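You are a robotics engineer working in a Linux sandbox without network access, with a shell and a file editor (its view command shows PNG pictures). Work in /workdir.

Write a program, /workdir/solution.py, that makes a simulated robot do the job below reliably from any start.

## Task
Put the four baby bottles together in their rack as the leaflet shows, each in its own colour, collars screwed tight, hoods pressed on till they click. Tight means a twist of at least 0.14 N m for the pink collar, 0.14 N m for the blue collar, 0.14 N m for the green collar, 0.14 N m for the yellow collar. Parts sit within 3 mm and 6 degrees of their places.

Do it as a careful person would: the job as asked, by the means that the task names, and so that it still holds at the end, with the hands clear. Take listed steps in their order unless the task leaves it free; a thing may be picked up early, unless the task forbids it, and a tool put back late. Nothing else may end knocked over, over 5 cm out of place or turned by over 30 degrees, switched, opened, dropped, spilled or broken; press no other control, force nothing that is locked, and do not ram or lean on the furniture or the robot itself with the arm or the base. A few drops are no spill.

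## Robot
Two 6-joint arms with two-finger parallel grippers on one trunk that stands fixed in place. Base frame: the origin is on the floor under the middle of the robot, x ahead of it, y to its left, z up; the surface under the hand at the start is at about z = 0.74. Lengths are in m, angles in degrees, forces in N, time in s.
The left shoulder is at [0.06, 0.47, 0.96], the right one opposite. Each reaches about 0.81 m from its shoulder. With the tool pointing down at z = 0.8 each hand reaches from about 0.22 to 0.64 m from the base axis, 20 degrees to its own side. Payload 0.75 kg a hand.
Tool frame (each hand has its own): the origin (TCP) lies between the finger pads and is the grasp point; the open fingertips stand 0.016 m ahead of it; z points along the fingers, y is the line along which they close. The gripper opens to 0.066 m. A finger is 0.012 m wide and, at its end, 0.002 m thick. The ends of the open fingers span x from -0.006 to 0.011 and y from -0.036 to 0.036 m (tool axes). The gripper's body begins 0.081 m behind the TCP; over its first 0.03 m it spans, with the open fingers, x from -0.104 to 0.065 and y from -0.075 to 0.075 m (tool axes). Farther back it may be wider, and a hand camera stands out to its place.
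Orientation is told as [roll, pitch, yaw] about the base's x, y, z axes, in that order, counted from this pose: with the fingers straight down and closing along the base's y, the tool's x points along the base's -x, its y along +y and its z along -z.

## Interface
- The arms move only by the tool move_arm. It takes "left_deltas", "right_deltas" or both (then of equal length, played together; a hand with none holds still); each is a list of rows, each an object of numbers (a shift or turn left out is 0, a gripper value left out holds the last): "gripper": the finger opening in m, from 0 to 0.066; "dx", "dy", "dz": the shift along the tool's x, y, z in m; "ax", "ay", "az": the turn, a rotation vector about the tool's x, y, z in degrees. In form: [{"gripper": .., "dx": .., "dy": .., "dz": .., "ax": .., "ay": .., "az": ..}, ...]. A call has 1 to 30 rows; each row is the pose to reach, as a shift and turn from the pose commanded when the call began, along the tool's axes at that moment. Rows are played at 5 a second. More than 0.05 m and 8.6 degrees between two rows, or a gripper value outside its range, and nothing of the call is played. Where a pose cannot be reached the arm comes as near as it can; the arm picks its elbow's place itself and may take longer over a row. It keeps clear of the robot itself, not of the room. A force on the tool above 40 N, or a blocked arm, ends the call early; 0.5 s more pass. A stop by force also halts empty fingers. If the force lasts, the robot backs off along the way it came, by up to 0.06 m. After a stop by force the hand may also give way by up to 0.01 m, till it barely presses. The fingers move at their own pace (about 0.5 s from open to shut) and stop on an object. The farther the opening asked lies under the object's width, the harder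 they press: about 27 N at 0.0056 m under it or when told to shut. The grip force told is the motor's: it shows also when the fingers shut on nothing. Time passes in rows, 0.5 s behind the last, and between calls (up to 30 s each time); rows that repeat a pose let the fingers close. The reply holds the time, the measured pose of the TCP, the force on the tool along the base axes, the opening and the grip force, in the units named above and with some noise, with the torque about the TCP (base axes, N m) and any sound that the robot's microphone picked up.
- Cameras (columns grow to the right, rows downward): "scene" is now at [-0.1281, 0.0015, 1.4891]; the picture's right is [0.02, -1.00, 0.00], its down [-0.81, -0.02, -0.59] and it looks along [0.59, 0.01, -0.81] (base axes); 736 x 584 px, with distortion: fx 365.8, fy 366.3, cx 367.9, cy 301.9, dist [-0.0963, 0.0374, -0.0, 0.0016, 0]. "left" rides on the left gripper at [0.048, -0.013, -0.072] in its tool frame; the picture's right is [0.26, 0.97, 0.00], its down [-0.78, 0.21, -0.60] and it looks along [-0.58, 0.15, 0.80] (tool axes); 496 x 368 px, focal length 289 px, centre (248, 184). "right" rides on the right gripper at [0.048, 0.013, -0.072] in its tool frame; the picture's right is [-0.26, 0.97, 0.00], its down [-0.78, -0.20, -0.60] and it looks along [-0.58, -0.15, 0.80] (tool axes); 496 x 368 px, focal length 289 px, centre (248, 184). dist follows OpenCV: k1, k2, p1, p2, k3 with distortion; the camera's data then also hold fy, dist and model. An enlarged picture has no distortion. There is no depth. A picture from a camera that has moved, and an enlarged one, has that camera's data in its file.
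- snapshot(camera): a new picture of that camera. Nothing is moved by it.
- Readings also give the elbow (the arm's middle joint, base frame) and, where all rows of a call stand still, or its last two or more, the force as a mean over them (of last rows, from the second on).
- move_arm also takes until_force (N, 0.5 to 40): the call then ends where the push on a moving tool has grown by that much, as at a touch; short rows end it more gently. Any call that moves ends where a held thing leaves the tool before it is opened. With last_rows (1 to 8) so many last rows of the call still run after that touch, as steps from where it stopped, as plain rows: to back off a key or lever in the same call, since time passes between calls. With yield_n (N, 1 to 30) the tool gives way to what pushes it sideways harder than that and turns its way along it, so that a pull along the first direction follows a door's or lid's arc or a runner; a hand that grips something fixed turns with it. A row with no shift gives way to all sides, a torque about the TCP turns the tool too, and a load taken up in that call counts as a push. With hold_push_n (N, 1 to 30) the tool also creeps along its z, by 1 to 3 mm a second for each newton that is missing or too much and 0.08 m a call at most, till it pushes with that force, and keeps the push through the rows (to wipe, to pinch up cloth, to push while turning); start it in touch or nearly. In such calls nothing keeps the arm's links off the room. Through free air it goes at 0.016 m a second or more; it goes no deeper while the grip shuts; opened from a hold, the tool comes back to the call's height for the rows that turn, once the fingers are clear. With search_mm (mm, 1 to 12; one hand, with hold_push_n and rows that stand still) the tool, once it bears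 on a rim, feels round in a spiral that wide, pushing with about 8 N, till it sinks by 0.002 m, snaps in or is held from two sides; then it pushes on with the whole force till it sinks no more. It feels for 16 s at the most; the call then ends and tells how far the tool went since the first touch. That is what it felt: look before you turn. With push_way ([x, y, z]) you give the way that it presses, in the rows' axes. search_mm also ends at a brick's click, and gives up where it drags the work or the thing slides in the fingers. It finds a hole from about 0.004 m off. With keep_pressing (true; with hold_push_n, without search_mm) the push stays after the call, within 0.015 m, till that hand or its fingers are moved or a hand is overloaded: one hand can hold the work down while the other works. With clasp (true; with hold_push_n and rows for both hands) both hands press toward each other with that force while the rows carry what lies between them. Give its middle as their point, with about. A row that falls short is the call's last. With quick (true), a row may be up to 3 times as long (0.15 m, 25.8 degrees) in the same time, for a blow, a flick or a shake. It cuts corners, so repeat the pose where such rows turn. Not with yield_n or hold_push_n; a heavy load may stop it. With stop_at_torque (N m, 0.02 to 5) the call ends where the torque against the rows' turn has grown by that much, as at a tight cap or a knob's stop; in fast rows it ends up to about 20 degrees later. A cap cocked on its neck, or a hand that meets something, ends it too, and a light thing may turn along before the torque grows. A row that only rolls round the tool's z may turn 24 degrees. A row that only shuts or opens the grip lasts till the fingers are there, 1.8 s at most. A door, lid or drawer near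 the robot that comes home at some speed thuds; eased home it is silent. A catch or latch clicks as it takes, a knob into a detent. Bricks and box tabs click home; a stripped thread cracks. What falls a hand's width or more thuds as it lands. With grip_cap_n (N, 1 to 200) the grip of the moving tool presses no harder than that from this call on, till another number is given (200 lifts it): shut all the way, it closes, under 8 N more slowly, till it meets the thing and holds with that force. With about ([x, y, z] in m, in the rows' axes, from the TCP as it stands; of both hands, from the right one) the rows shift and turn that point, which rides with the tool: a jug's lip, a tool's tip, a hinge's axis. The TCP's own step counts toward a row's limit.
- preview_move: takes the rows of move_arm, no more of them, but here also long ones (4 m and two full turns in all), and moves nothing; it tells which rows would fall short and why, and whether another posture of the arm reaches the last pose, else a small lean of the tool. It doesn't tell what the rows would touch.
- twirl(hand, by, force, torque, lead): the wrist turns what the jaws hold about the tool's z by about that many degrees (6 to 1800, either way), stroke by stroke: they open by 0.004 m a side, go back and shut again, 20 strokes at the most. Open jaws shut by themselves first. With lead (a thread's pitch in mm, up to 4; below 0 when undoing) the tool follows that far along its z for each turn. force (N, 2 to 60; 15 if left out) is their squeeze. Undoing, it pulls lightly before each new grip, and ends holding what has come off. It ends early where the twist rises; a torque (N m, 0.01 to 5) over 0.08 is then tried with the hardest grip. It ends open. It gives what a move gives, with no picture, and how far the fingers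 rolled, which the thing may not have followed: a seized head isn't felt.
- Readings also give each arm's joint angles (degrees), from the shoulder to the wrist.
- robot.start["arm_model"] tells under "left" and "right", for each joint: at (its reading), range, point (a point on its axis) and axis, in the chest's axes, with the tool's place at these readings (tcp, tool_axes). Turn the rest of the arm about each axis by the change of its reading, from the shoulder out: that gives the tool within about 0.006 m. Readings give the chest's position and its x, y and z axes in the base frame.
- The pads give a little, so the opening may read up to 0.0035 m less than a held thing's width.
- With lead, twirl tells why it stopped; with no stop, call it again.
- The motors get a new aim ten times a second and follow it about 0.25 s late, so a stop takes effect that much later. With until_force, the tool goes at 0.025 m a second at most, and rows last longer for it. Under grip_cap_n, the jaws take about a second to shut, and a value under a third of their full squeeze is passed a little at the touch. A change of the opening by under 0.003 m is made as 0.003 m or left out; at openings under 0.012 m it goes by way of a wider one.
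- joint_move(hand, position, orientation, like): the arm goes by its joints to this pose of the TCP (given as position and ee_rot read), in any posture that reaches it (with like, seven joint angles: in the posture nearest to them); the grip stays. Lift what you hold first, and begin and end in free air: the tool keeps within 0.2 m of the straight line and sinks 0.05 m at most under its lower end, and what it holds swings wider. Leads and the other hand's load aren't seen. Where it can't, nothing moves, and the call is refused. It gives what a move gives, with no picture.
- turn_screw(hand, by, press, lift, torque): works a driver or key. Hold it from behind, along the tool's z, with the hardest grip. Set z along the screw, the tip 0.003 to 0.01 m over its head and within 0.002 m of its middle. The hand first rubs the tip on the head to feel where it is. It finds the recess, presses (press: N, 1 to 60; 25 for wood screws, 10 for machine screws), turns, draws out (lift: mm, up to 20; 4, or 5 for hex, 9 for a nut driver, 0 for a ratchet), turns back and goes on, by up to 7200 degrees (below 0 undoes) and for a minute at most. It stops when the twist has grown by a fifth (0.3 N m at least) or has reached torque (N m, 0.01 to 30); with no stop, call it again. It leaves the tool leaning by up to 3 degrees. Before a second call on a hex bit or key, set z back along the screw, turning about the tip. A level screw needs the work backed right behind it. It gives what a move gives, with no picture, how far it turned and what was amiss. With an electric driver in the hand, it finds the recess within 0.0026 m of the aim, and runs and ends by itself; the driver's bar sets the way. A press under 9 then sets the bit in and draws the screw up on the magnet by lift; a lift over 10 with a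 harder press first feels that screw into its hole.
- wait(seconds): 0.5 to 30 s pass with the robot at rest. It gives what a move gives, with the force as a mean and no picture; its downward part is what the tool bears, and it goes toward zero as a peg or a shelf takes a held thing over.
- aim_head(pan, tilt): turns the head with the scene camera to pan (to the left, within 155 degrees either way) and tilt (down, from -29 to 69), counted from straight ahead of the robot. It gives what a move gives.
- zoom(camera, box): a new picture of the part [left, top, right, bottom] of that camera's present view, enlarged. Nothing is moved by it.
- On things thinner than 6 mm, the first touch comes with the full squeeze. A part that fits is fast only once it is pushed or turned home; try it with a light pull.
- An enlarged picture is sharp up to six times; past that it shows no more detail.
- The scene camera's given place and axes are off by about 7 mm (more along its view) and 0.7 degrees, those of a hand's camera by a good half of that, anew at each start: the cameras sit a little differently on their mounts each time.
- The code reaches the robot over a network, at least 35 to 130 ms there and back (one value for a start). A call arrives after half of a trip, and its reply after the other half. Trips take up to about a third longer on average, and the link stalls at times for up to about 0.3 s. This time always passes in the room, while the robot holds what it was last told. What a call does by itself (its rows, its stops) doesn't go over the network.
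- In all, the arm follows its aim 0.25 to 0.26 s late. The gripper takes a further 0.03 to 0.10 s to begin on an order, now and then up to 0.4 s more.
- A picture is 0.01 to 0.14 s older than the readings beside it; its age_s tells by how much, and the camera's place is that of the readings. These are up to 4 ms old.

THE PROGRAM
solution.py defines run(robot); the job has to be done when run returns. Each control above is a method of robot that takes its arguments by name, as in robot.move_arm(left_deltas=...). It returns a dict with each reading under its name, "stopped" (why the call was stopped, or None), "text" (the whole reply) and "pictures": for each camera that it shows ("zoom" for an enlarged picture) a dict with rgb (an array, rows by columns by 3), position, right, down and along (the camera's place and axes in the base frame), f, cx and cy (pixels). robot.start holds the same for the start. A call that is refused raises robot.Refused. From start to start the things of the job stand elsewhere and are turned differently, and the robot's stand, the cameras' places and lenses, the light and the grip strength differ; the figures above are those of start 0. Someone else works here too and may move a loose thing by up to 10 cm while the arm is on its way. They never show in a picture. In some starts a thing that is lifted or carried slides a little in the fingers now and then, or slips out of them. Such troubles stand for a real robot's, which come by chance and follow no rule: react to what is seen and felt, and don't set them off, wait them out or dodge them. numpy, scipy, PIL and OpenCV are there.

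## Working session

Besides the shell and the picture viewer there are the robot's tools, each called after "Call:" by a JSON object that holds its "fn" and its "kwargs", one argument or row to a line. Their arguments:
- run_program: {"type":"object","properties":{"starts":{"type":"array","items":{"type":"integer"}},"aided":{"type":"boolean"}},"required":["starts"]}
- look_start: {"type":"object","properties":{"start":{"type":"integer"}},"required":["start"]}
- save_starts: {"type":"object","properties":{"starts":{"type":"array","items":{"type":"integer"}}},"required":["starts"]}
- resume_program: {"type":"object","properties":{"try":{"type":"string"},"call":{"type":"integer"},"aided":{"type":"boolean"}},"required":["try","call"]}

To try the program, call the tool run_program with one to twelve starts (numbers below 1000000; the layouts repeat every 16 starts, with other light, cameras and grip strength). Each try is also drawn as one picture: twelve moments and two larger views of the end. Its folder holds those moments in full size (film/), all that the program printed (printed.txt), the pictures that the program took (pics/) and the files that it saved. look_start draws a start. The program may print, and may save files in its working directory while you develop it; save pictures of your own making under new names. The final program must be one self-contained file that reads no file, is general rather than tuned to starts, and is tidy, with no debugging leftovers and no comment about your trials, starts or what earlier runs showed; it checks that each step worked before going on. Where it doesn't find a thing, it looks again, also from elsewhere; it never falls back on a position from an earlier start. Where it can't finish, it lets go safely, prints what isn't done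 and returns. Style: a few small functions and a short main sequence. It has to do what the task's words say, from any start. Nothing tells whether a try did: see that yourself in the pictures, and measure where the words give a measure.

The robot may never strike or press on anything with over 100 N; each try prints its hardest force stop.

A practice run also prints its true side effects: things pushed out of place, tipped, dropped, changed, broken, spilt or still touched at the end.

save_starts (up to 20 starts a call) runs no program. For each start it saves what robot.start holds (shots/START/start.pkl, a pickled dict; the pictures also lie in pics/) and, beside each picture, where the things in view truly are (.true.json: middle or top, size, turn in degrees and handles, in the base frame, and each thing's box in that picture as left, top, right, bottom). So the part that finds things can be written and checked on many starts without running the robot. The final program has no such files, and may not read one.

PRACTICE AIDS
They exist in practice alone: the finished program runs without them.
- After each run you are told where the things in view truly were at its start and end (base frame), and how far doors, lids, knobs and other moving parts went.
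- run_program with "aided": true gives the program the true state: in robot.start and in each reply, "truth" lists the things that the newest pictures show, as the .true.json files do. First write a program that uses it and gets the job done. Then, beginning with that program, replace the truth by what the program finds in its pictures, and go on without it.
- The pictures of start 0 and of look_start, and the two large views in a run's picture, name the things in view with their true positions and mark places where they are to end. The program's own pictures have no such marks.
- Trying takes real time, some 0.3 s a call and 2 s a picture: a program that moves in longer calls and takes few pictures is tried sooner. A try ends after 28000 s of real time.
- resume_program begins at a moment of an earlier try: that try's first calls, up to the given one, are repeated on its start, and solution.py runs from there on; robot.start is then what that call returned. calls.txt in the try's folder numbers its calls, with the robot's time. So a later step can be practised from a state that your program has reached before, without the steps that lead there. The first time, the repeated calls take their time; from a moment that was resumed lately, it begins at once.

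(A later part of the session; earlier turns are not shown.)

```bash
cd /workdir && wc -l src/* && cat src/a_geom* src/b_shapes* src/c_vision*
```

```text
  139 src/a_geom.py
   13 src/b_shapes.py
  219 src/c_vision.py
  243 src/d_arm.py
   99 src/e_survey.py
  109 src/f_plan.py
  202 src/g_bench.py
  319 src/h_handle.py
  168 src/i_work.py
   85 src/z_main.py
 1596 total
"""Puts four baby bottles together in their rack: bottles, vent tubes, teats, collars, hoods."""
import copy
import itertools
from collections import namedtuple

import cv2
import numpy as np
from scipy.spatial import ConvexHull, cKDTree
from scipy.spatial.transform import Rotation

TABLE = 0.74
UP = np.array([0., 0., 1.])
DOWNWARD = np.diag([-1., 1., -1.])
COLOURS = ('pink', 'blue', 'green', 'yellow')


# ---------------------------------------------------------------- geometry

def turn(vector):
    return Rotation.from_rotvec(vector, degrees=True).as_matrix()


def turn_of(matrix):
    return Rotation.from_matrix(matrix).as_rotvec(degrees=True)


def unit(v):
    return v / np.linalg.norm(v, axis=-1, keepdims=True)


def norm(v):
    return float(np.linalg.norm(v))


def heading(v):
    return float(np.degrees(np.arctan2(v[1], v[0])))


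def wrap(angle):
    return (angle + 180) % 360 - 180


def swing(a, b):
    """The shortest turn that takes direction a to direction b."""
    c = np.cross(a, b)
    return turn(c / max(norm(c), 1e-12) * np.degrees(np.arctan2(norm(c), a @ b)))


class Pose:
    def __init__(self, p, R=np.eye(3)):
        self.p, self.R = np.array(p, float), R

    def __matmul__(self, other):
        return Pose(self.out(other.p), self.R @ other.R)

    def inv(self):
        return Pose(-self.p @ self.R, self.R.T)

    def out(self, points):
        return points @ self.R.T + self.p

    def into(self, points):
        return (points - self.p) @ self.R

    def shifted(self, by):
        return Pose(self.p + by, self.R)

    def turned(self, Q, about):
        return Pose(about + Q @ (self.p - about), Q @ self.R)

    @property
    def axis(self):
        return self.R[:, 2]

    @property
    def lean(self):
        return float(np.degrees(np.arccos(np.clip(self.R[2, 2], -1, 1))))


class Shape:
    """A solid of revolution, given by its profile (r, z) in mm, anticlockwise."""
    CELL = 0.0002

    def __init__(self, profile):
        self.points = p = np.array(profile, float) / 1000
        self.steps = np.roll(p, -1, 0) - p
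        self.normals = unit(self.steps[:, ::-1] * [1, -1])
        self.radius, self.height = p.max(0)
        self.middle = UP * self.height / 2
        self.bound = np.hypot(p[:, 0], p[:, 1] - self.height / 2).max()
        self.skin = np.vstack([np.linspace(a, a + step, int(abs(step[1]) / 0.012) + 1, endpoint=False)
                               for a, step in zip(p, self.steps) if a[0] > 0])
        cells = p / self.CELL + [-0.5, 1.5]
        self.mask = np.zeros(cells.max(0)[::-1].astype(int) + 4, np.uint8)
        cv2.fillPoly(self.mask, [np.round(cells * 16).astype(np.int32)], 1, shift=4)

    def rests(self):
        """The ways it can lie on a flat top, upright first: the lean of its axis and the height of its middle."""
        hull = ConvexHull(np.vstack([self.points, self.points * [-1, 1]]) - [0, self.height / 2])
        lengths = np.linalg.norm(np.diff(hull.points[hull.simplices], axis=1)[:, 0], axis=1)
        return [(0., self.height / 2)] + [(np.degrees(np.arccos(-nz)), -depth) for (nr, nz, depth), length
                                          in zip(hull.equations, lengths) if nr > -0.01 and nz > -0.9 and length > 0.013]

    def inside(self, q):
        i = np.clip((q[..., 2] / self.CELL + 2).astype(int), 0, self.mask.shape[0] - 1)
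        j = np.minimum((np.hypot(q[..., 0], q[..., 1]) / self.CELL).astype(int), self.mask.shape[1] - 1)
        return self.mask[i, j] > 0

    def hits(self, eye, points):
        """How far from the eye the rays through the points first meet the solid (inf if never)."""
        rays = unit(points - eye)
        nearest = rays @ (self.middle - eye)
        near = np.linalg.norm(eye + rays * nearest[:, None] - self.middle, axis=1) < self.bound
        t = nearest[near, None] + np.arange(-self.bound, self.bound, 0.0008)
        far = np.full(len(points), np.inf)
        far[near] = np.where(self.inside(eye + rays[near, None] * t[..., None]), t, np.inf).min(1, initial=np.inf)
        return far

    def contour(self, eye, gap):
        """Points where the line of sight grazes the surface, with their outward normals."""
        rho, found = np.hypot(*eye[:2]) + 1e-9, []
        for i, ((r, z), n, step) in enumerate(zip(self.points, self.normals, self.steps)):
            m = self.normals[i - 1]
            if r > 0 and m[0] * n[1] > m[1] * n[0]:
                a = np.linspace(-np.pi, np.pi, int(2 * np.pi * r / gap) + 2, endpoint=False)
                g, h = (v[0] * (rho * np.cos(a) - r) + v[1] * (eye[2] - z) for v in (m, n))
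                k = g * h < 0
                blend = unit(abs(h[k, None]) * m + abs(g[k, None]) * n)
                found.append(np.c_[np.tile([r, z], (k.sum(), 1)), a[k], blend])
            side = n[0] * r - n[1] * (eye[2] - z)
            if abs(side) < abs(n[0]) * rho and r + step[0] / 2 > 0:
                count, a = int(norm(step) / gap) + 1, np.arccos(side / (n[0] * rho))
                line = self.points[i] + np.outer((np.arange(count) + 0.5) / count, step)
                found += [np.c_[line, np.tile([b, *n], (count, 1))] for b in (a, -a)]
        r, z, a, nr, nz = np.vstack(found).T
        c, s = np.cos(a + np.arctan2(eye[1], eye[0])), np.sin(a + np.arctan2(eye[1], eye[0]))
        return np.c_[r * c, r * s, z], np.c_[nr * c, nr * s, nz]


SHAPES = dict(
    holder=Shape([(0, 0), (7.5, 0), (7.5, 50), (0, 50)]),
    ring=Shape([(26.6, 0), (31.2, 0), (31.2, 19.5), (27.9, 19.5), (26.6, 17.6)]),
    bottle=Shape([(0, 0), (24, 0), (25.5, 3), (25.5, 56), (26, 56), (26, 70), (23.8, 75), (18.8, 82.8), (18.8, 98), (0, 98)]),
    vent=Shape([(0, 0), (2.8, 0), (3.8, 1.5), (3.8, 38), (12.8, 38), (15.8, 40.4), (15.8, 42.7), (18.5, 42.7), (18.5, 45),
                (7.2, 45), (7.2, 54.5), (5.8, 56), (0, 56)]),
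    teat=Shape([(0, 0), (18.3, 0), (18.3, 2.6), (14.8, 2.6), (14.8, 12.3), (11.5, 17), (6, 24.5), (5.1, 31.5), (6, 38),
                (4.2, 41), (2.5, 42), (0, 42)]),
    collar=Shape([(20, 0), (26, 0), (26, 13.5), (22.3, 13.5), (22.3, 19), (15.8, 19), (15.8, 16.3), (20, 16.3)]),
    hood=Shape([(0, 0), (26, 0), (23.8, 41), (22.2, 45.8), (19.3, 48.8), (16, 50), (0, 50)]))
VENT_STEM = 0.036


class Part:
    def __init__(self, kind, colour, pose, squash=1.):
        self.kind, self.colour, self.pose, self.shape, self.squash = kind, colour, pose, SHAPES[kind], squash

    def __str__(self):
        return self.kind if self.kind == self.colour else f'{self.colour} {self.kind}'

    def at(self, pose):
        return Part(self.kind, self.colour, pose, self.squash)

    def shifted(self, by):
        return self.at(self.pose.shifted(by))

    @property
    def middle(self):
        return self.pose.out(self.shape.middle)

    @property
    def bulk(self):
        """The middle of what shows most of it."""
        return self.pose.out(UP * 0.044) if self.kind == 'vent' else self.middle

    @property
    def in_holder(self):
        return self.kind == 'vent' and self.pose.lean < 20 and 0.009 < self.pose.p[2] - TABLE < 0.025

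    def columns(self):
        """Upright cylinders that enclose the part: x, y, radius, top."""
        r, z = self.shape.skin.T
        centres = self.pose.out(np.outer(z, UP))
        return np.c_[centres[:, :2], r, centres[:, 2] + r * norm(self.pose.axis[:2])]

    def hits(self, eye, points):
        return self.shape.hits(self.pose.into(eye) / self.squash, self.pose.into(points) / self.squash)

    def outline(self, eye, others=(), gap=0.002):
        """The stretch of the part's outline that shows against another colour, with its normals."""
        points, normals = self.shape.contour(self.pose.into(eye) / self.squash, gap)
        shown = (points[:, 2] > VENT_STEM) | (not self.in_holder)
        points, normals = self.pose.out(points[shown] * self.squash), normals[shown] @ self.pose.R.T
        beside, far = points + normals * 0.0006, np.linalg.norm(points - eye, axis=1)
        free = np.isinf(self.hits(eye, beside))
        for other in others:
            if norm(np.cross(unit(self.middle - eye), other.middle - eye)) < 2 * self.shape.bound + other.shape.bound:
                free &= other.hits(eye, beside) > (1e3 if alike(other.colour, self.colour) else far)
        return points[free], normals[free]


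# ---------------------------------------------------------------- pictures

TINTS = dict(pink=(5, 15, 0.3), blue=(-118, 10, 0.33), green=(147, 20, 0.3), yellow=(82, 5, 0.42),
             vent=(-67, 10, 0.3), teat=(68, 5, 0.42))  # hue, its leeway, full strength
TINT_AXES = np.array([[1, 1], [-1, 1], [0, -2]]) / np.sqrt([2, 6])


def tint(rgb):
    """A colour without its brightness, as a point in a plane with grey at the origin."""
    return np.log(rgb + np.float32(12)) @ TINT_AXES.astype(np.float32)


def likeness(rgb, colour):
    """How much each pixel has this part colour: 1 for the colour, 0 for grey, less for other colours."""
    (hue, leeway, full), (u, v) = TINTS[colour], np.moveaxis(tint(rgb), -1, 0)
    off = np.radians(np.maximum(abs(wrap(np.degrees(np.arctan2(v, u)) - hue)) - leeway, 0))
    like = np.minimum(np.hypot(u, v) / full, 1) * (np.cos(off) - 1.5 * np.sin(off))
    return np.maximum(like, -0.3) * np.clip(rgb.max(-1) / 20 - 1.5, 0, 1)


def alike(colour, other):
    return colour in TINTS and other in TINTS and abs(TINTS[colour][0] - TINTS[other][0]) < 20


def is_gripper(rgb):
    return (rgb.max(-1) < 70) & (np.linalg.norm(tint(rgb), axis=-1) < 0.18)


def told_pose(picture):
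    u, _, v = np.linalg.svd(np.array([picture['right'], picture['down'], picture['along']]).T)
    return Pose(picture['position'], u @ v)


class View:
    """A picture with the pose of its camera."""

    def __init__(self, picture, pose):
        self.rgb, self.pose = picture['rgb'].astype(np.float32), pose
        self.f, self.centre = picture['f'], np.array([picture['cx'], picture['cy']]) - 0.5
        self.size, self.maps = np.array(self.rgb.shape[1::-1]), {}
        self.smooth = cv2.GaussianBlur(self.rgb, (0, 0), 0.8)
        self.clear = np.pad(~is_gripper(self.smooth)[2:-2, 2:-2], 2).astype(np.float32)

    def seen_from(self, pose):
        view = copy.copy(self)
        view.pose = pose
        return view

    def pixel(self, points):
        q = self.pose.into(points)
        return q[..., :2] / np.maximum(q[..., 2:], 1e-3) * self.f + self.centre

    def on_level(self, pixels, z):
        rays = np.c_[(pixels - self.centre) / self.f, np.ones(len(pixels))] @ self.pose.R.T
        return self.pose.p + rays * (z - self.pose.p[2]) / np.minimum(rays[:, 2:], -1e-3)

    def shows(self, pixels, margin=3):
        return ((pixels > margin) & (pixels < self.size - margin - 1)).all(-1)

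    def sees(self, pixels):
        """Which pixels are in the picture and not on a gripper."""
        return sample(self.clear, pixels) > 0.5

    def scale(self, point):
        """Pixels per metre at this point."""
        return self.f / max(self.pose.into(point)[2], 0.02)

    def like(self, colour):
        if colour not in self.maps:
            self.maps[colour] = likeness(self.smooth, colour)
        return self.maps[colour]

    def edges(self, colour, points, normals, reach):
        """Seeks a colour's border across an outline. Gives the outline points with the borders found."""
        pixels = self.pixel(points)
        across = unit(self.pixel(points + normals * 1e-4) - pixels + 1e-9)
        t = np.arange(-reach - 4, reach + 4.1, 0.5)
        lines = pixels[:, None] + across[:, None] * t[:, None]
        rgb = np.mean([sample(self.rgb, lines + k * across[:, None, ::-1] * [-1, 1]) for k in (-1, 0, 1)], 0)
        like = likeness(rgb, colour)
        contrast = np.linalg.norm(rgb[:, 10:-6] - rgb[:, 6:-10], axis=2)
        drop = (like[:, :-16] + like[:, 3:-13] - like[:, 16:] - like[:, 13:-3]) / 2
        drop *= ~is_gripper(rgb[:, 16:]) & ~is_gripper(rgb[:, :-16])
        rows, last = np.arange(len(points)), contrast.shape[1] - 2
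        j = np.clip((drop * contrast).argmax(1), 1, last)
        for _ in range(2):
            j = np.clip(j + np.argmax([contrast[rows, j + k] for k in (-1, 0, 1)], 0) - 1, 1, last)
        a, b, c = (contrast[rows, j + k] for k in (-1, 0, 1))
        offset = t[8:-8][j] + 0.5 * np.clip((a - c) / (2 * (a - 2 * b + c) - 1e-4), -1, 1)
        found = pixels + across * offset[:, None]
        good = (drop[rows, j] > 0.2) & (b > 8) & self.shows(found)
        return points[good], found[good], across[good]


def sample(image, pixels):
    grid = np.clip(pixels, -1e4, 1e4).astype(np.float32)
    return cv2.remap(image, grid[..., 0], grid[..., 1], cv2.INTER_LINEAR, borderMode=cv2.BORDER_REPLICATE)


def match(view, part, shifts, others=()):
    """From 0 to 1, for each shift of the part: its colour lies inside of its outline and not outside."""
    points, normals = part.outline(view.pose.p, others, gap=0.004)
    if len(points) < 6:
        return np.zeros(len(shifts))
    margin = max(0.002, 2 / view.scale(part.middle))
    inner, outer = (view.pixel(points + side * normals + shifts[:, None]) for side in (-margin, margin))
    seen = view.sees(inner) & view.sees(outer)
    inner, outer = sample(view.like(part.colour), inner), sample(view.like(part.colour), outer)
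    gain = np.clip((inner - outer) / 0.4, -0.5, 1) * np.clip(inner / 0.4 + 0.3, 0, 1)
    return (gain * seen).sum(1) / np.maximum(seen.sum(1), 0.7 * len(points))


def seek(view, parts, radius, others=(), plane=np.eye(3)[:2]):
    """The shift of the parts within a radius, level or in a plane, that matches best, and how well."""
    shift = np.zeros(3)
    for span, count in ((radius, min(int(radius / 0.002) + 1, 24)), (0.003, 3)):
        steps = np.linspace(-span, span, 2 * count + 1)
        shifts = np.array(list(itertools.product(steps, steps))) @ plane
        scores = np.mean([match(view, part.shifted(shift), shifts,
                                [*others, *(p.shifted(shift) for p in parts if p is not part)]) for part in parts], 0)
        shift = shift + shifts[scores.argmax()]
    return shift, scores.max()


def robust_step(J, r):
    """The step that brings the misses r down, with little heed to the wild ones."""
    step = np.zeros(J.shape[1])
    for _ in range(6):
        w = (1 + ((r + J @ step) / 1.5) ** 2) ** -0.5
        step = -np.linalg.solve((J.T * w) @ J, (J.T * w) @ r)
    return step


def fit(views, part, spread, others=(), reaches=(4, 2.5, 1.5, 1.5), prior=None, axes=np.eye(3)):
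    """Fits the part's outline, which may show a little wide or narrow, to the pictures. Spread: how far off its
    pose may be, as mm along the axes and degrees of lean. Gives the part, the share of its outline that fits,
    and the covariance of its place."""
    prior = prior or part
    weight, x = 1 / np.square([*spread, 0.4 if part.kind in ('bottle', 'hood') else 0.2]), np.zeros(6)
    x[:3], x[3:5] = (part.middle - prior.middle) @ axes * 1000, (turn_of(part.pose.R @ prior.pose.R.T) @ prior.pose.R)[:2]

    def posed(y):
        return prior.pose.turned(turn(prior.pose.R[:, :2] @ y[3:5]), prior.middle).shifted(axes @ y[:3] / 1000)

    for reach in reaches:
        found, expected = [], 0
        for view in views:
            points, normals = part.outline(view.pose.p, others, gap=0.0015)
            if len(points):
                mm = view.scale(part.middle) / 1000
                expected += view.sees(view.pixel(points + normals * 0.001)[None]).sum()
                points, pixels, across = view.edges(part.colour, points, normals, max(2, round(reach * mm)))
                found.append((view, mm, part.pose.into(points), pixels, across))
        if sum(len(f[2]) for f in found) < 12:
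            return part, 0., np.diag(1 / weight[:3])

        def misses(y):
            pose = posed(y)
            return np.concatenate([(((view.pixel(pose.out(points)) - pixels) * across).sum(1) + y[5] * mm) / max(mm, 1.5) / 0.3
                                   for view, mm, points, pixels, across in found])

        for _ in range(4):
            r = misses(x)
            J = np.array([misses(x + 0.01 * e) - r for e in np.eye(6)]).T / 0.01
            w = 0.25 / (1 + (r / reach) ** 2)
            information = (J.T * w) @ J + np.diag(weight)
            x = x - np.linalg.solve(information, (J.T * w) @ r + weight * x)
        part = part.at(posed(x))
    return part, min(1., (abs(misses(x)) < 2.5).sum() / max(expected, 30)), np.linalg.inv(information)[:3, :3]
```

```bash
cd /workdir && cat src/d_arm* src/e_survey*
```

```text
# ---------------------------------------------------------------- the arms

class Trouble(Exception):
    """A step did not work."""


JOINTS = [0, 1, 3, 4, 5, 6]
OPEN = 0.066
WRIST = np.array([0, 0, -0.2])
REACH = 0.598


class Arm:
    """One arm. Poses are those of the real tool: the readings put right by the arm's calibration."""
    SPREAD = np.r_[2, 2, 2, 3, 3, 2, [3] * 3, [0.3] * 3, [4] * 3, 0.4, 0.4]  # of the errors: joints, camera, shoulder
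    STIFFNESS = np.array([4, 4, 4, 2, 2, 2])

    def __init__(self, rig, side):
        self.rig, self.side = rig, side
        start = rig.robot.start
        model, chest = start['arm_model'][side], np.array(start['chest position'])
        self.axes, self.pivots = unit(np.array(model['axis'])[JOINTS]), np.array(model['point'])[JOINTS] + chest
        self.zero, self.limits = np.array(model['at'])[JOINTS], np.array(model['range'])[JOINTS] + [4, -4]
        self.tool = Pose(model['tcp'] + chest, Rotation.from_matrix(np.array(model['tool_axes']).T).as_matrix())
        self.mount = self.tool.inv() @ told_pose(start['pictures'][side])
        self.shoulder = self.pivots[1]
        self.errors = np.zeros(17)
        self.q, self.aim, self.strain, self.push = self.zero.copy(), self.zero.copy(), np.zeros(6), 0
        self.held, self.held_width, self.parked = None, 0., False

    def chain(self, q):
        """The tool's pose at these joint angles, and its Jacobian (mm and degrees per degree)."""
        R, t, axes, pivots = np.eye(3), np.zeros(3), [], []
        for axis, pivot, Q in zip(self.axes, self.pivots, turn(self.axes * (q - self.zero)[:, None])):
            axes.append(R @ axis)
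            pivots.append(R @ pivot + t)
            R, t = R @ Q, t + R @ (pivot - Q @ pivot)
        pose = Pose(t, R) @ self.tool
        return pose, np.c_[np.radians(np.cross(axes, pose.p - pivots)) * 1000, axes].T

    def real(self, q, errors=None):
        """As chain, with the errors of the joints and of the shoulder's place."""
        errors = self.errors if errors is None else errors
        pose, J = self.chain(q + errors[:6])
        return pose.turned(turn([*errors[15:], 0]), self.shoulder).shifted(errors[12:15] / 1000), J

    def eye(self, errors=None):
        """The hand camera's pose on the tool."""
        errors = self.errors if errors is None else errors
        return Pose(self.mount.p + errors[6:9] / 1000, turn(errors[9:12]) @ self.mount.R)

    def solve(self, goal, q, model=None):
        """Joint angles near q for the goal, and by how many mm or degrees they miss it."""
        for _ in range(25):
            pose, J = (model or self.real)(q)
            miss = np.r_[(goal.p - pose.p) * 1000, turn_of(goal.R @ pose.R.T)]
            if abs(miss).max() < 0.01:
                break
            step = np.linalg.solve(J.T @ J + 1e-4 * np.eye(6), J.T @ miss)
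            q = q + step * min(1, 15 / abs(step).max())
        return q, abs(miss).max()

    def posture(self, goal):
        """Joint angles for the goal with the elbow up and the wrist bent; None if there are none."""
        q = np.array([self.zero[0], 25, 70, 0, 70, 0.])
        q[0] += self.axes[0, 2] * wrap(heading(goal.out(WRIST) - self.shoulder) - heading(self.chain(q)[0].p - self.shoulder))
        pose, J = self.chain(q)
        q[5] = heading(swing(goal.axis, pose.axis) @ goal.R[:, 0] @ pose.R) * (J[3:, 5] @ pose.axis)
        q, miss = self.solve(goal, q)
        q[5] = wrap(q[5])
        fits = miss < 1 and q[4] > 10 and abs(q[3]) < 125 and (q == np.clip(q, *self.limits.T)).all()
        return q if fits else None

    def stretch(self, pose):
        return norm(pose.out(WRIST) - self.shoulder)

    def within_reach(self, pose):
        """The pose, drawn toward the shoulder as far as it takes to reach it."""
        way = pose.out(WRIST) - self.shoulder
        spare = np.sqrt(max(REACH ** 2 - way[2] ** 2, 0)) - norm(way[:2])
        return pose.shifted(unit(way * [1, 1, 0]) * min(spare, 0))

    def angles(self, told, q):
        """Joint angles that fit a told pose of the tool better than the rounded readings q do."""
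        pose, J = self.chain(q)
        miss, w = np.r_[(told.p - pose.p) * 1000, turn_of(told.R @ pose.R.T)], np.array([1, 1, 1, 2, 2, 2])
        return q + np.linalg.solve((J.T * w ** 2) @ J + np.eye(6), J.T @ (miss * w ** 2))

    def read(self, reply):
        R = Rotation.from_euler('xyz', reply[self.side + '_ee_rot'], degrees=True).as_matrix() @ DOWNWARD
        self.q = self.angles(Pose(reply[self.side + '_position'], R), np.array(reply[self.side + '_joint angles'])[JOINTS])
        self.width, self.force = reply[self.side + '_grip_width'], np.array(reply[self.side + '_force'])
        self.twist = R[:, 2] @ reply[self.side + '_torque']

    @property
    def pose(self):
        return self.real(self.q)[0]

    @property
    def load(self):
        """The held part where it is now."""
        return self.held.at(self.pose @ self.held.pose)

    def facing(self, point, tilt=0., yaw=0., roll=0.):
        """A pose at the point, the fingers leaning away from the shoulder by tilt."""
        R = turn(UP * (heading(point - self.shoulder) + yaw)) @ turn([0, -tilt, 0]) @ turn(UP * roll) @ DOWNWARD
        return Pose(point, R)

    def play(self, q):
        """How far each joint's aim has to lie off it to move it backward and forward against friction and weight."""
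        lever = -self.chain(q)[1][2, 1]
        return (np.array([-0.16, -1.15 - 0.165 * lever, -0.9, -0.15, -0.18, -0.18]),
                np.array([0.19, 0.35 - 0.062 * lever, 0.05, 0.15, 0.2, 0.18]))

    def line(self, goals, step):
        """Joint angles along straight lines through the goals."""
        path = [self.q]
        for goal in goals:
            first = path[-1]
            start = self.real(first)[0]
            last = self.posture(goal) if norm(turn_of(goal.R @ start.R.T)) > 20 else None
            last, miss = self.solve(goal, first if last is None else last)
            if miss > 3:
                raise Trouble('a pose is out of reach')
            count = int(max(norm(goal.p - start.p) / step, abs(last - first).max() / 7, norm(turn_of(goal.R @ start.R.T)) / 7)) + 1
            for share in np.arange(1, count + 1) / count:
                q = first + share * (last - first)
                path.append(self.solve(self.within_reach(Pose(start.p + share * (goal.p - start.p), self.real(q)[0].R)), q)[0])

    def follow(self, path, push=0., grip=None, **options):
        """Plays a path of joint angles. Each aim leads its joint by the joint's play and by what it takes
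        to push downward with this force, which is eased in."""
        aims, reached, way = [], path[0] + self.strain, np.zeros(6)
        loaded = self.push or push
        while len(aims) < len(path) - 1 or self.push < push:
            q, self.push = path[min(len(aims) + 1, len(path) - 1)], min(self.push + 3, push)
            self.strain = -self.push * np.degrees(self.chain(q)[1][2]) / 1000 / self.STIFFNESS
            moves = abs(q + self.strain - reached) > [0.03, 0.03, 0.04, 0.1, 0.1, 0.3]
            way, reached = np.where(moves, np.sign(q + self.strain - reached), way), np.where(moves, q + self.strain, reached)
            back, forth = self.play(q)
            lead = (back + forth) / 2 + way * (forth - back) / 2
            aims.append(reached + lead)
        reply = self.play_aims(aims, grip, **options)
        if reply['stopped'] or push > 20 and self.force[2] < 4:  # the robot has dropped its aim
            self.aim, self.strain, self.push = self.q.copy(), np.zeros(6), 0
        elif not loaded:
            slack = self.aim - self.q
            self.aim += np.where(way, 0.5 * (lead - slack), np.clip(slack, back - 0.1, forth + 0.1) - slack)
        if self.held and self.width < 0.5 * self.held_width:
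            part, self.held = self.held, None
            raise Trouble(f'the {part} slipped out')
        return reply

    def play_aims(self, aims, grip, **options):
        dense = [self.aim]
        for aim in aims:
            a, b = self.chain(dense[-1])[0], self.chain(aim)[0]
            count = int(max(norm(b.p - a.p) / 0.047, norm(turn_of(b.R @ a.R.T)) / 8.2)) + 1
            dense += list(np.linspace(dense[-1], aim, count + 1)[1:])
        for first in range(1, len(dense), 30):
            rows, origin = [], self.chain(self.aim)[0].inv()
            for aim in dense[first:first + 30]:
                step = origin @ self.chain(aim)[0]
                rows.append(dict(zip(('dx', 'dy', 'dz', 'ax', 'ay', 'az'), map(float, np.r_[step.p, turn_of(step.R)]))))
            if grip is not None:
                rows = [dict(row, gripper=float(grip)) for row in rows]
            reply = self.rig.call('move_arm', **{self.side + '_deltas': rows}, **options)
            self.aim = aim.copy()
            if reply['stopped']:
                break
        return reply

    def move(self, *goals, step=0.035, **options):
        return self.follow(self.line(goals, step), **options)

    def glide(self, *goals, **options):
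        """A move that should touch nothing."""
        if self.move(*goals, **options)['stopped']:
            raise Trouble(f'the {self.side} arm was stopped on its way')

    def settle(self, goal, within=0.001, tries=5, point=np.zeros(3)):
        """Corrects until a point on the tool is this near to where the goal has it."""
        for _ in range(tries):
            if norm(self.pose.out(point) - goal.out(point)) < within:
                break
            self.glide(goal)

    def grip(self, width, **options):
        return self.rig.call('move_arm', **{self.side + '_deltas': [{'gripper': float(width)}]}, **options)

    def look(self, point=None, size=None):
        """A picture by the hand camera; of this size in m around the point, if one is given."""
        picture = self.rig.picture(self.side, self.pose @ self.eye(), self.rig.robot.start['pictures'][self.side], point, size)
        self.q = self.angles(told_pose(picture) @ self.mount.inv(), self.q)
        self.view = view = View(picture, self.pose @ self.eye())
        view.q, view.arm = self.q, self
        return view


class Rig:
    def __init__(self, robot):
        self.robot = robot
        self.left, self.right = self.arms = Arm(self, 'left'), Arm(self, 'right')
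        self.head = robot.start['pictures']['scene']
        self.errors, self.clicks = np.zeros(6), 0
        self.hear(robot.start)

    def hear(self, reply):
        self.last = reply
        self.clicks += any(line.startswith('heard') and ('snap' in line or 'click' in line) for line in reply['text'].split('\n'))
        for arm in self.arms:
            arm.read(reply)
        return reply

    def call(self, control, **arguments):
        return self.hear(getattr(self.robot, control)(**arguments))

    def other(self, arm):
        return self.right if arm is self.left else self.left

    def eye(self, errors=None):
        errors = self.errors if errors is None else errors
        return told_pose(self.head) @ Pose(errors[:3] / 1000, turn(errors[3:]))

    def picture(self, camera, pose, lens, point, size):
        if point is None:
            return self.robot.snapshot(camera=camera)['pictures'][camera]
        q, whole = pose.into(point), np.array(lens['rgb'].shape[1::-1])
        flat = q[:2] / q[2]
        flat *= 1 + np.polyval([*lens.get('dist', [0, 0])[1::-1], 0], flat @ flat)
        half = whole / 2 * np.clip(size / q[2] * lens['f'] / whole[1], 1 / 6, 1)
        centre = np.clip(flat * lens['f'] + [lens['cx'], lens['cy']], half, whole - half)
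        box = [int(round(v)) for v in (*(centre - half), *(centre + half))]
        return self.robot.zoom(camera=camera, box=box)['pictures']['zoom']

    def look(self, point, size):
        """A picture by the head's camera, of this size in m around the point."""
        view = View(self.picture('scene', self.eye(), self.head, point, size), self.eye())
        view.arm = None
        return view




# ---------------------------------------------------------------- finding the parts

FLOOR = TABLE + 0.003
RING_FOOT = TABLE + 0.0095
ALL_PARTS = [(kind, c) for kind in ('ring', 'bottle', 'collar', 'hood') for c in COLOURS] + [('vent', 'vent'), ('teat', 'teat')] * 4


def table_edge(view, behind):
    """The x at which the table top ends toward the robot, going from a point on it."""
    xs, ys = np.arange(behind[0], 0.15, -0.002), behind[1] + np.linspace(-0.06, 0.06, 13)
    strip = sample(view.smooth, view.pixel(np.array([[(x, y, TABLE) for y in ys] for x in xs])))
    change = np.median(np.linalg.norm(tint(strip[6:]) - tint(strip[:-6]), axis=2), axis=1)
    return xs[6 + np.argmax(change > 0.4 * change.max())]


def patches(view, colour, known, span):
    """For each patch of the colour within a span of x that no known part covers, a grid of pixels over it."""
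    mask = (view.like(colour) > 0.55).astype(np.uint8)
    for part in known:
        if alike(part.colour, colour):
            points, normals = part.shape.contour(part.pose.into(view.pose.p), 0.006)
            cv2.fillConvexPoly(mask, cv2.convexHull(view.pixel(part.pose.out(points + 0.003 * normals)).astype(np.int32)), 0)
    mask = cv2.morphologyEx(mask, cv2.MORPH_OPEN, np.ones((3, 3)))
    for left, top, width, height, area in cv2.connectedComponentsWithStats(mask)[2][1:]:
        middle = view.on_level(np.array([[left + width / 2, top + height / 2]]), FLOOR + 0.03)[0]
        mm = view.scale(middle) / 1000
        if 200 < area / mm ** 2 < 20000 and span[0] - 0.02 < middle[0] < span[1] + 0.05:
            yield np.mgrid[left:left + width:2.5 * mm, top:top + height:2.5 * mm].reshape(2, -1).T


def stances(kind, usual):
    """How a part of this kind may rest: the lean of its axis and the z of its middle."""
    rests = [(lean, FLOOR + height) for lean, height in SHAPES[kind].rests()]
    if kind == 'ring':
        return [(0, RING_FOOT + SHAPES[kind].height / 2)]
    if kind == 'vent':
        return [(0, rests[0][1] + 0.011)] + rests[:2 if usual else None]
    return rests[:1 if usual else None]


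def guesses(view, kind, colour, pixels, usual, known):
    """The parts of this kind that might make a patch, each with its match and its weight of evidence."""
    for lean, z in stances(kind, usual):
        places, found = view.on_level(pixels, z), []
        for yaw in range(0, 360 if 0 < lean < 179 else 1, 15):
            part = Part(kind, colour, Pose(places.mean(0), turn(UP * yaw) @ turn([0, lean, 0])))
            part = part.shifted(places.mean(0) - part.middle)
            scores = match(view, part, places - part.middle)
            found.append((scores.max(), part.shifted(places[scores.argmax()] - part.middle)))
        score, part = max(found, key=lambda f: f[0])
        if score > 0.3:
            shift, score = seek(view, [part], 0.002, known)
            part = part.shifted(shift)
            outline = view.pixel(part.outline(view.pose.p, known)[0]).astype(np.float32)
            if len(outline):
                yield part, score, (score - (0.6 if lean else 0.5)) * cv2.arcLength(cv2.convexHull(outline), True) / view.scale(part.middle), view


def same_thing(a, b, eye):
    """Whether two finds take the same place, or stem from the same patch of colour."""
    apart, both = norm(a.middle - b.middle), a.shape.radius + b.shape.radius
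    aside = norm(np.cross(unit(a.bulk - eye), b.bulk - eye))
    return apart < 0.45 * both or alike(a.colour, b.colour) and (apart < 0.65 * both or aside < 0.42 * both)


def find_parts(views, wanted, known, span):
    """Finds the wanted parts: first the clear ones as they usually stand or lie, then the rest, and last those
    so far back that they may be drawings on the leaflet."""
    wanted, found = list(wanted), []
    for usual, least, back in ((True, 0.8, 0.06), (True, 0.68, 0.06), (False, 0.55, 0.06), (True, 0.7, 0), (False, 0.42, 0.06)):
        options = []
        for view, colour in itertools.product(views, sorted({c for _, c in wanted})):
            kinds = sorted({k for k, c in wanted if c == colour})
            for pixels, kind in itertools.product(patches(view, colour, known + found, span), kinds):
                options += guesses(view, kind, colour, pixels, usual, known + found)
        for part, score, _, view in sorted(options, key=lambda option: -option[2]):
            fresh = not any(same_thing(part, other, view.pose.p) for other in known + found)
            if fresh and score > least and (part.kind, part.colour) in wanted and span[0] < part.middle[0] < span[1] - back:
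                wanted.remove((part.kind, part.colour))
                found.append(part)
    return found


def find_holders(view, span):
    """The empty vent holders, each told by its dark bore in a white rim."""
    grey = view.smooth.mean(2)
    mm = view.scale(view.on_level(view.size[None] / 2, FLOOR)[0]) / 1000
    rim = cv2.morphologyEx(grey, cv2.MORPH_CLOSE, cv2.getStructuringElement(cv2.MORPH_ELLIPSE, (int(6 * mm) * 2 + 1,) * 2))
    _, _, boxes, middles = cv2.connectedComponentsWithStats((grey < 0.55 * rim).astype(np.uint8))
    found = []
    for (_, _, width, height, area), middle in zip(boxes[1:], middles[1:]):
        top = view.on_level(middle[None], FLOOR + SHAPES['holder'].height)[0]
        ring = sample(view.smooth, view.pixel(top + 0.006 * turn(np.outer(range(0, 360, 45), UP))[:, 0])[None])[0]
        white = np.linalg.norm(tint(ring), axis=1).max() < 0.2 and ring.mean(1).min() > 0.7 * rim[int(middle[1]), int(middle[0])]
        if white and 15 < area / mm ** 2 < 80 and max(width, height) < 13 * mm and span[0] < top[0] < span[1]:
            found.append(Part('holder', None, Pose(top - UP * SHAPES['holder'].height)))
    return found
```

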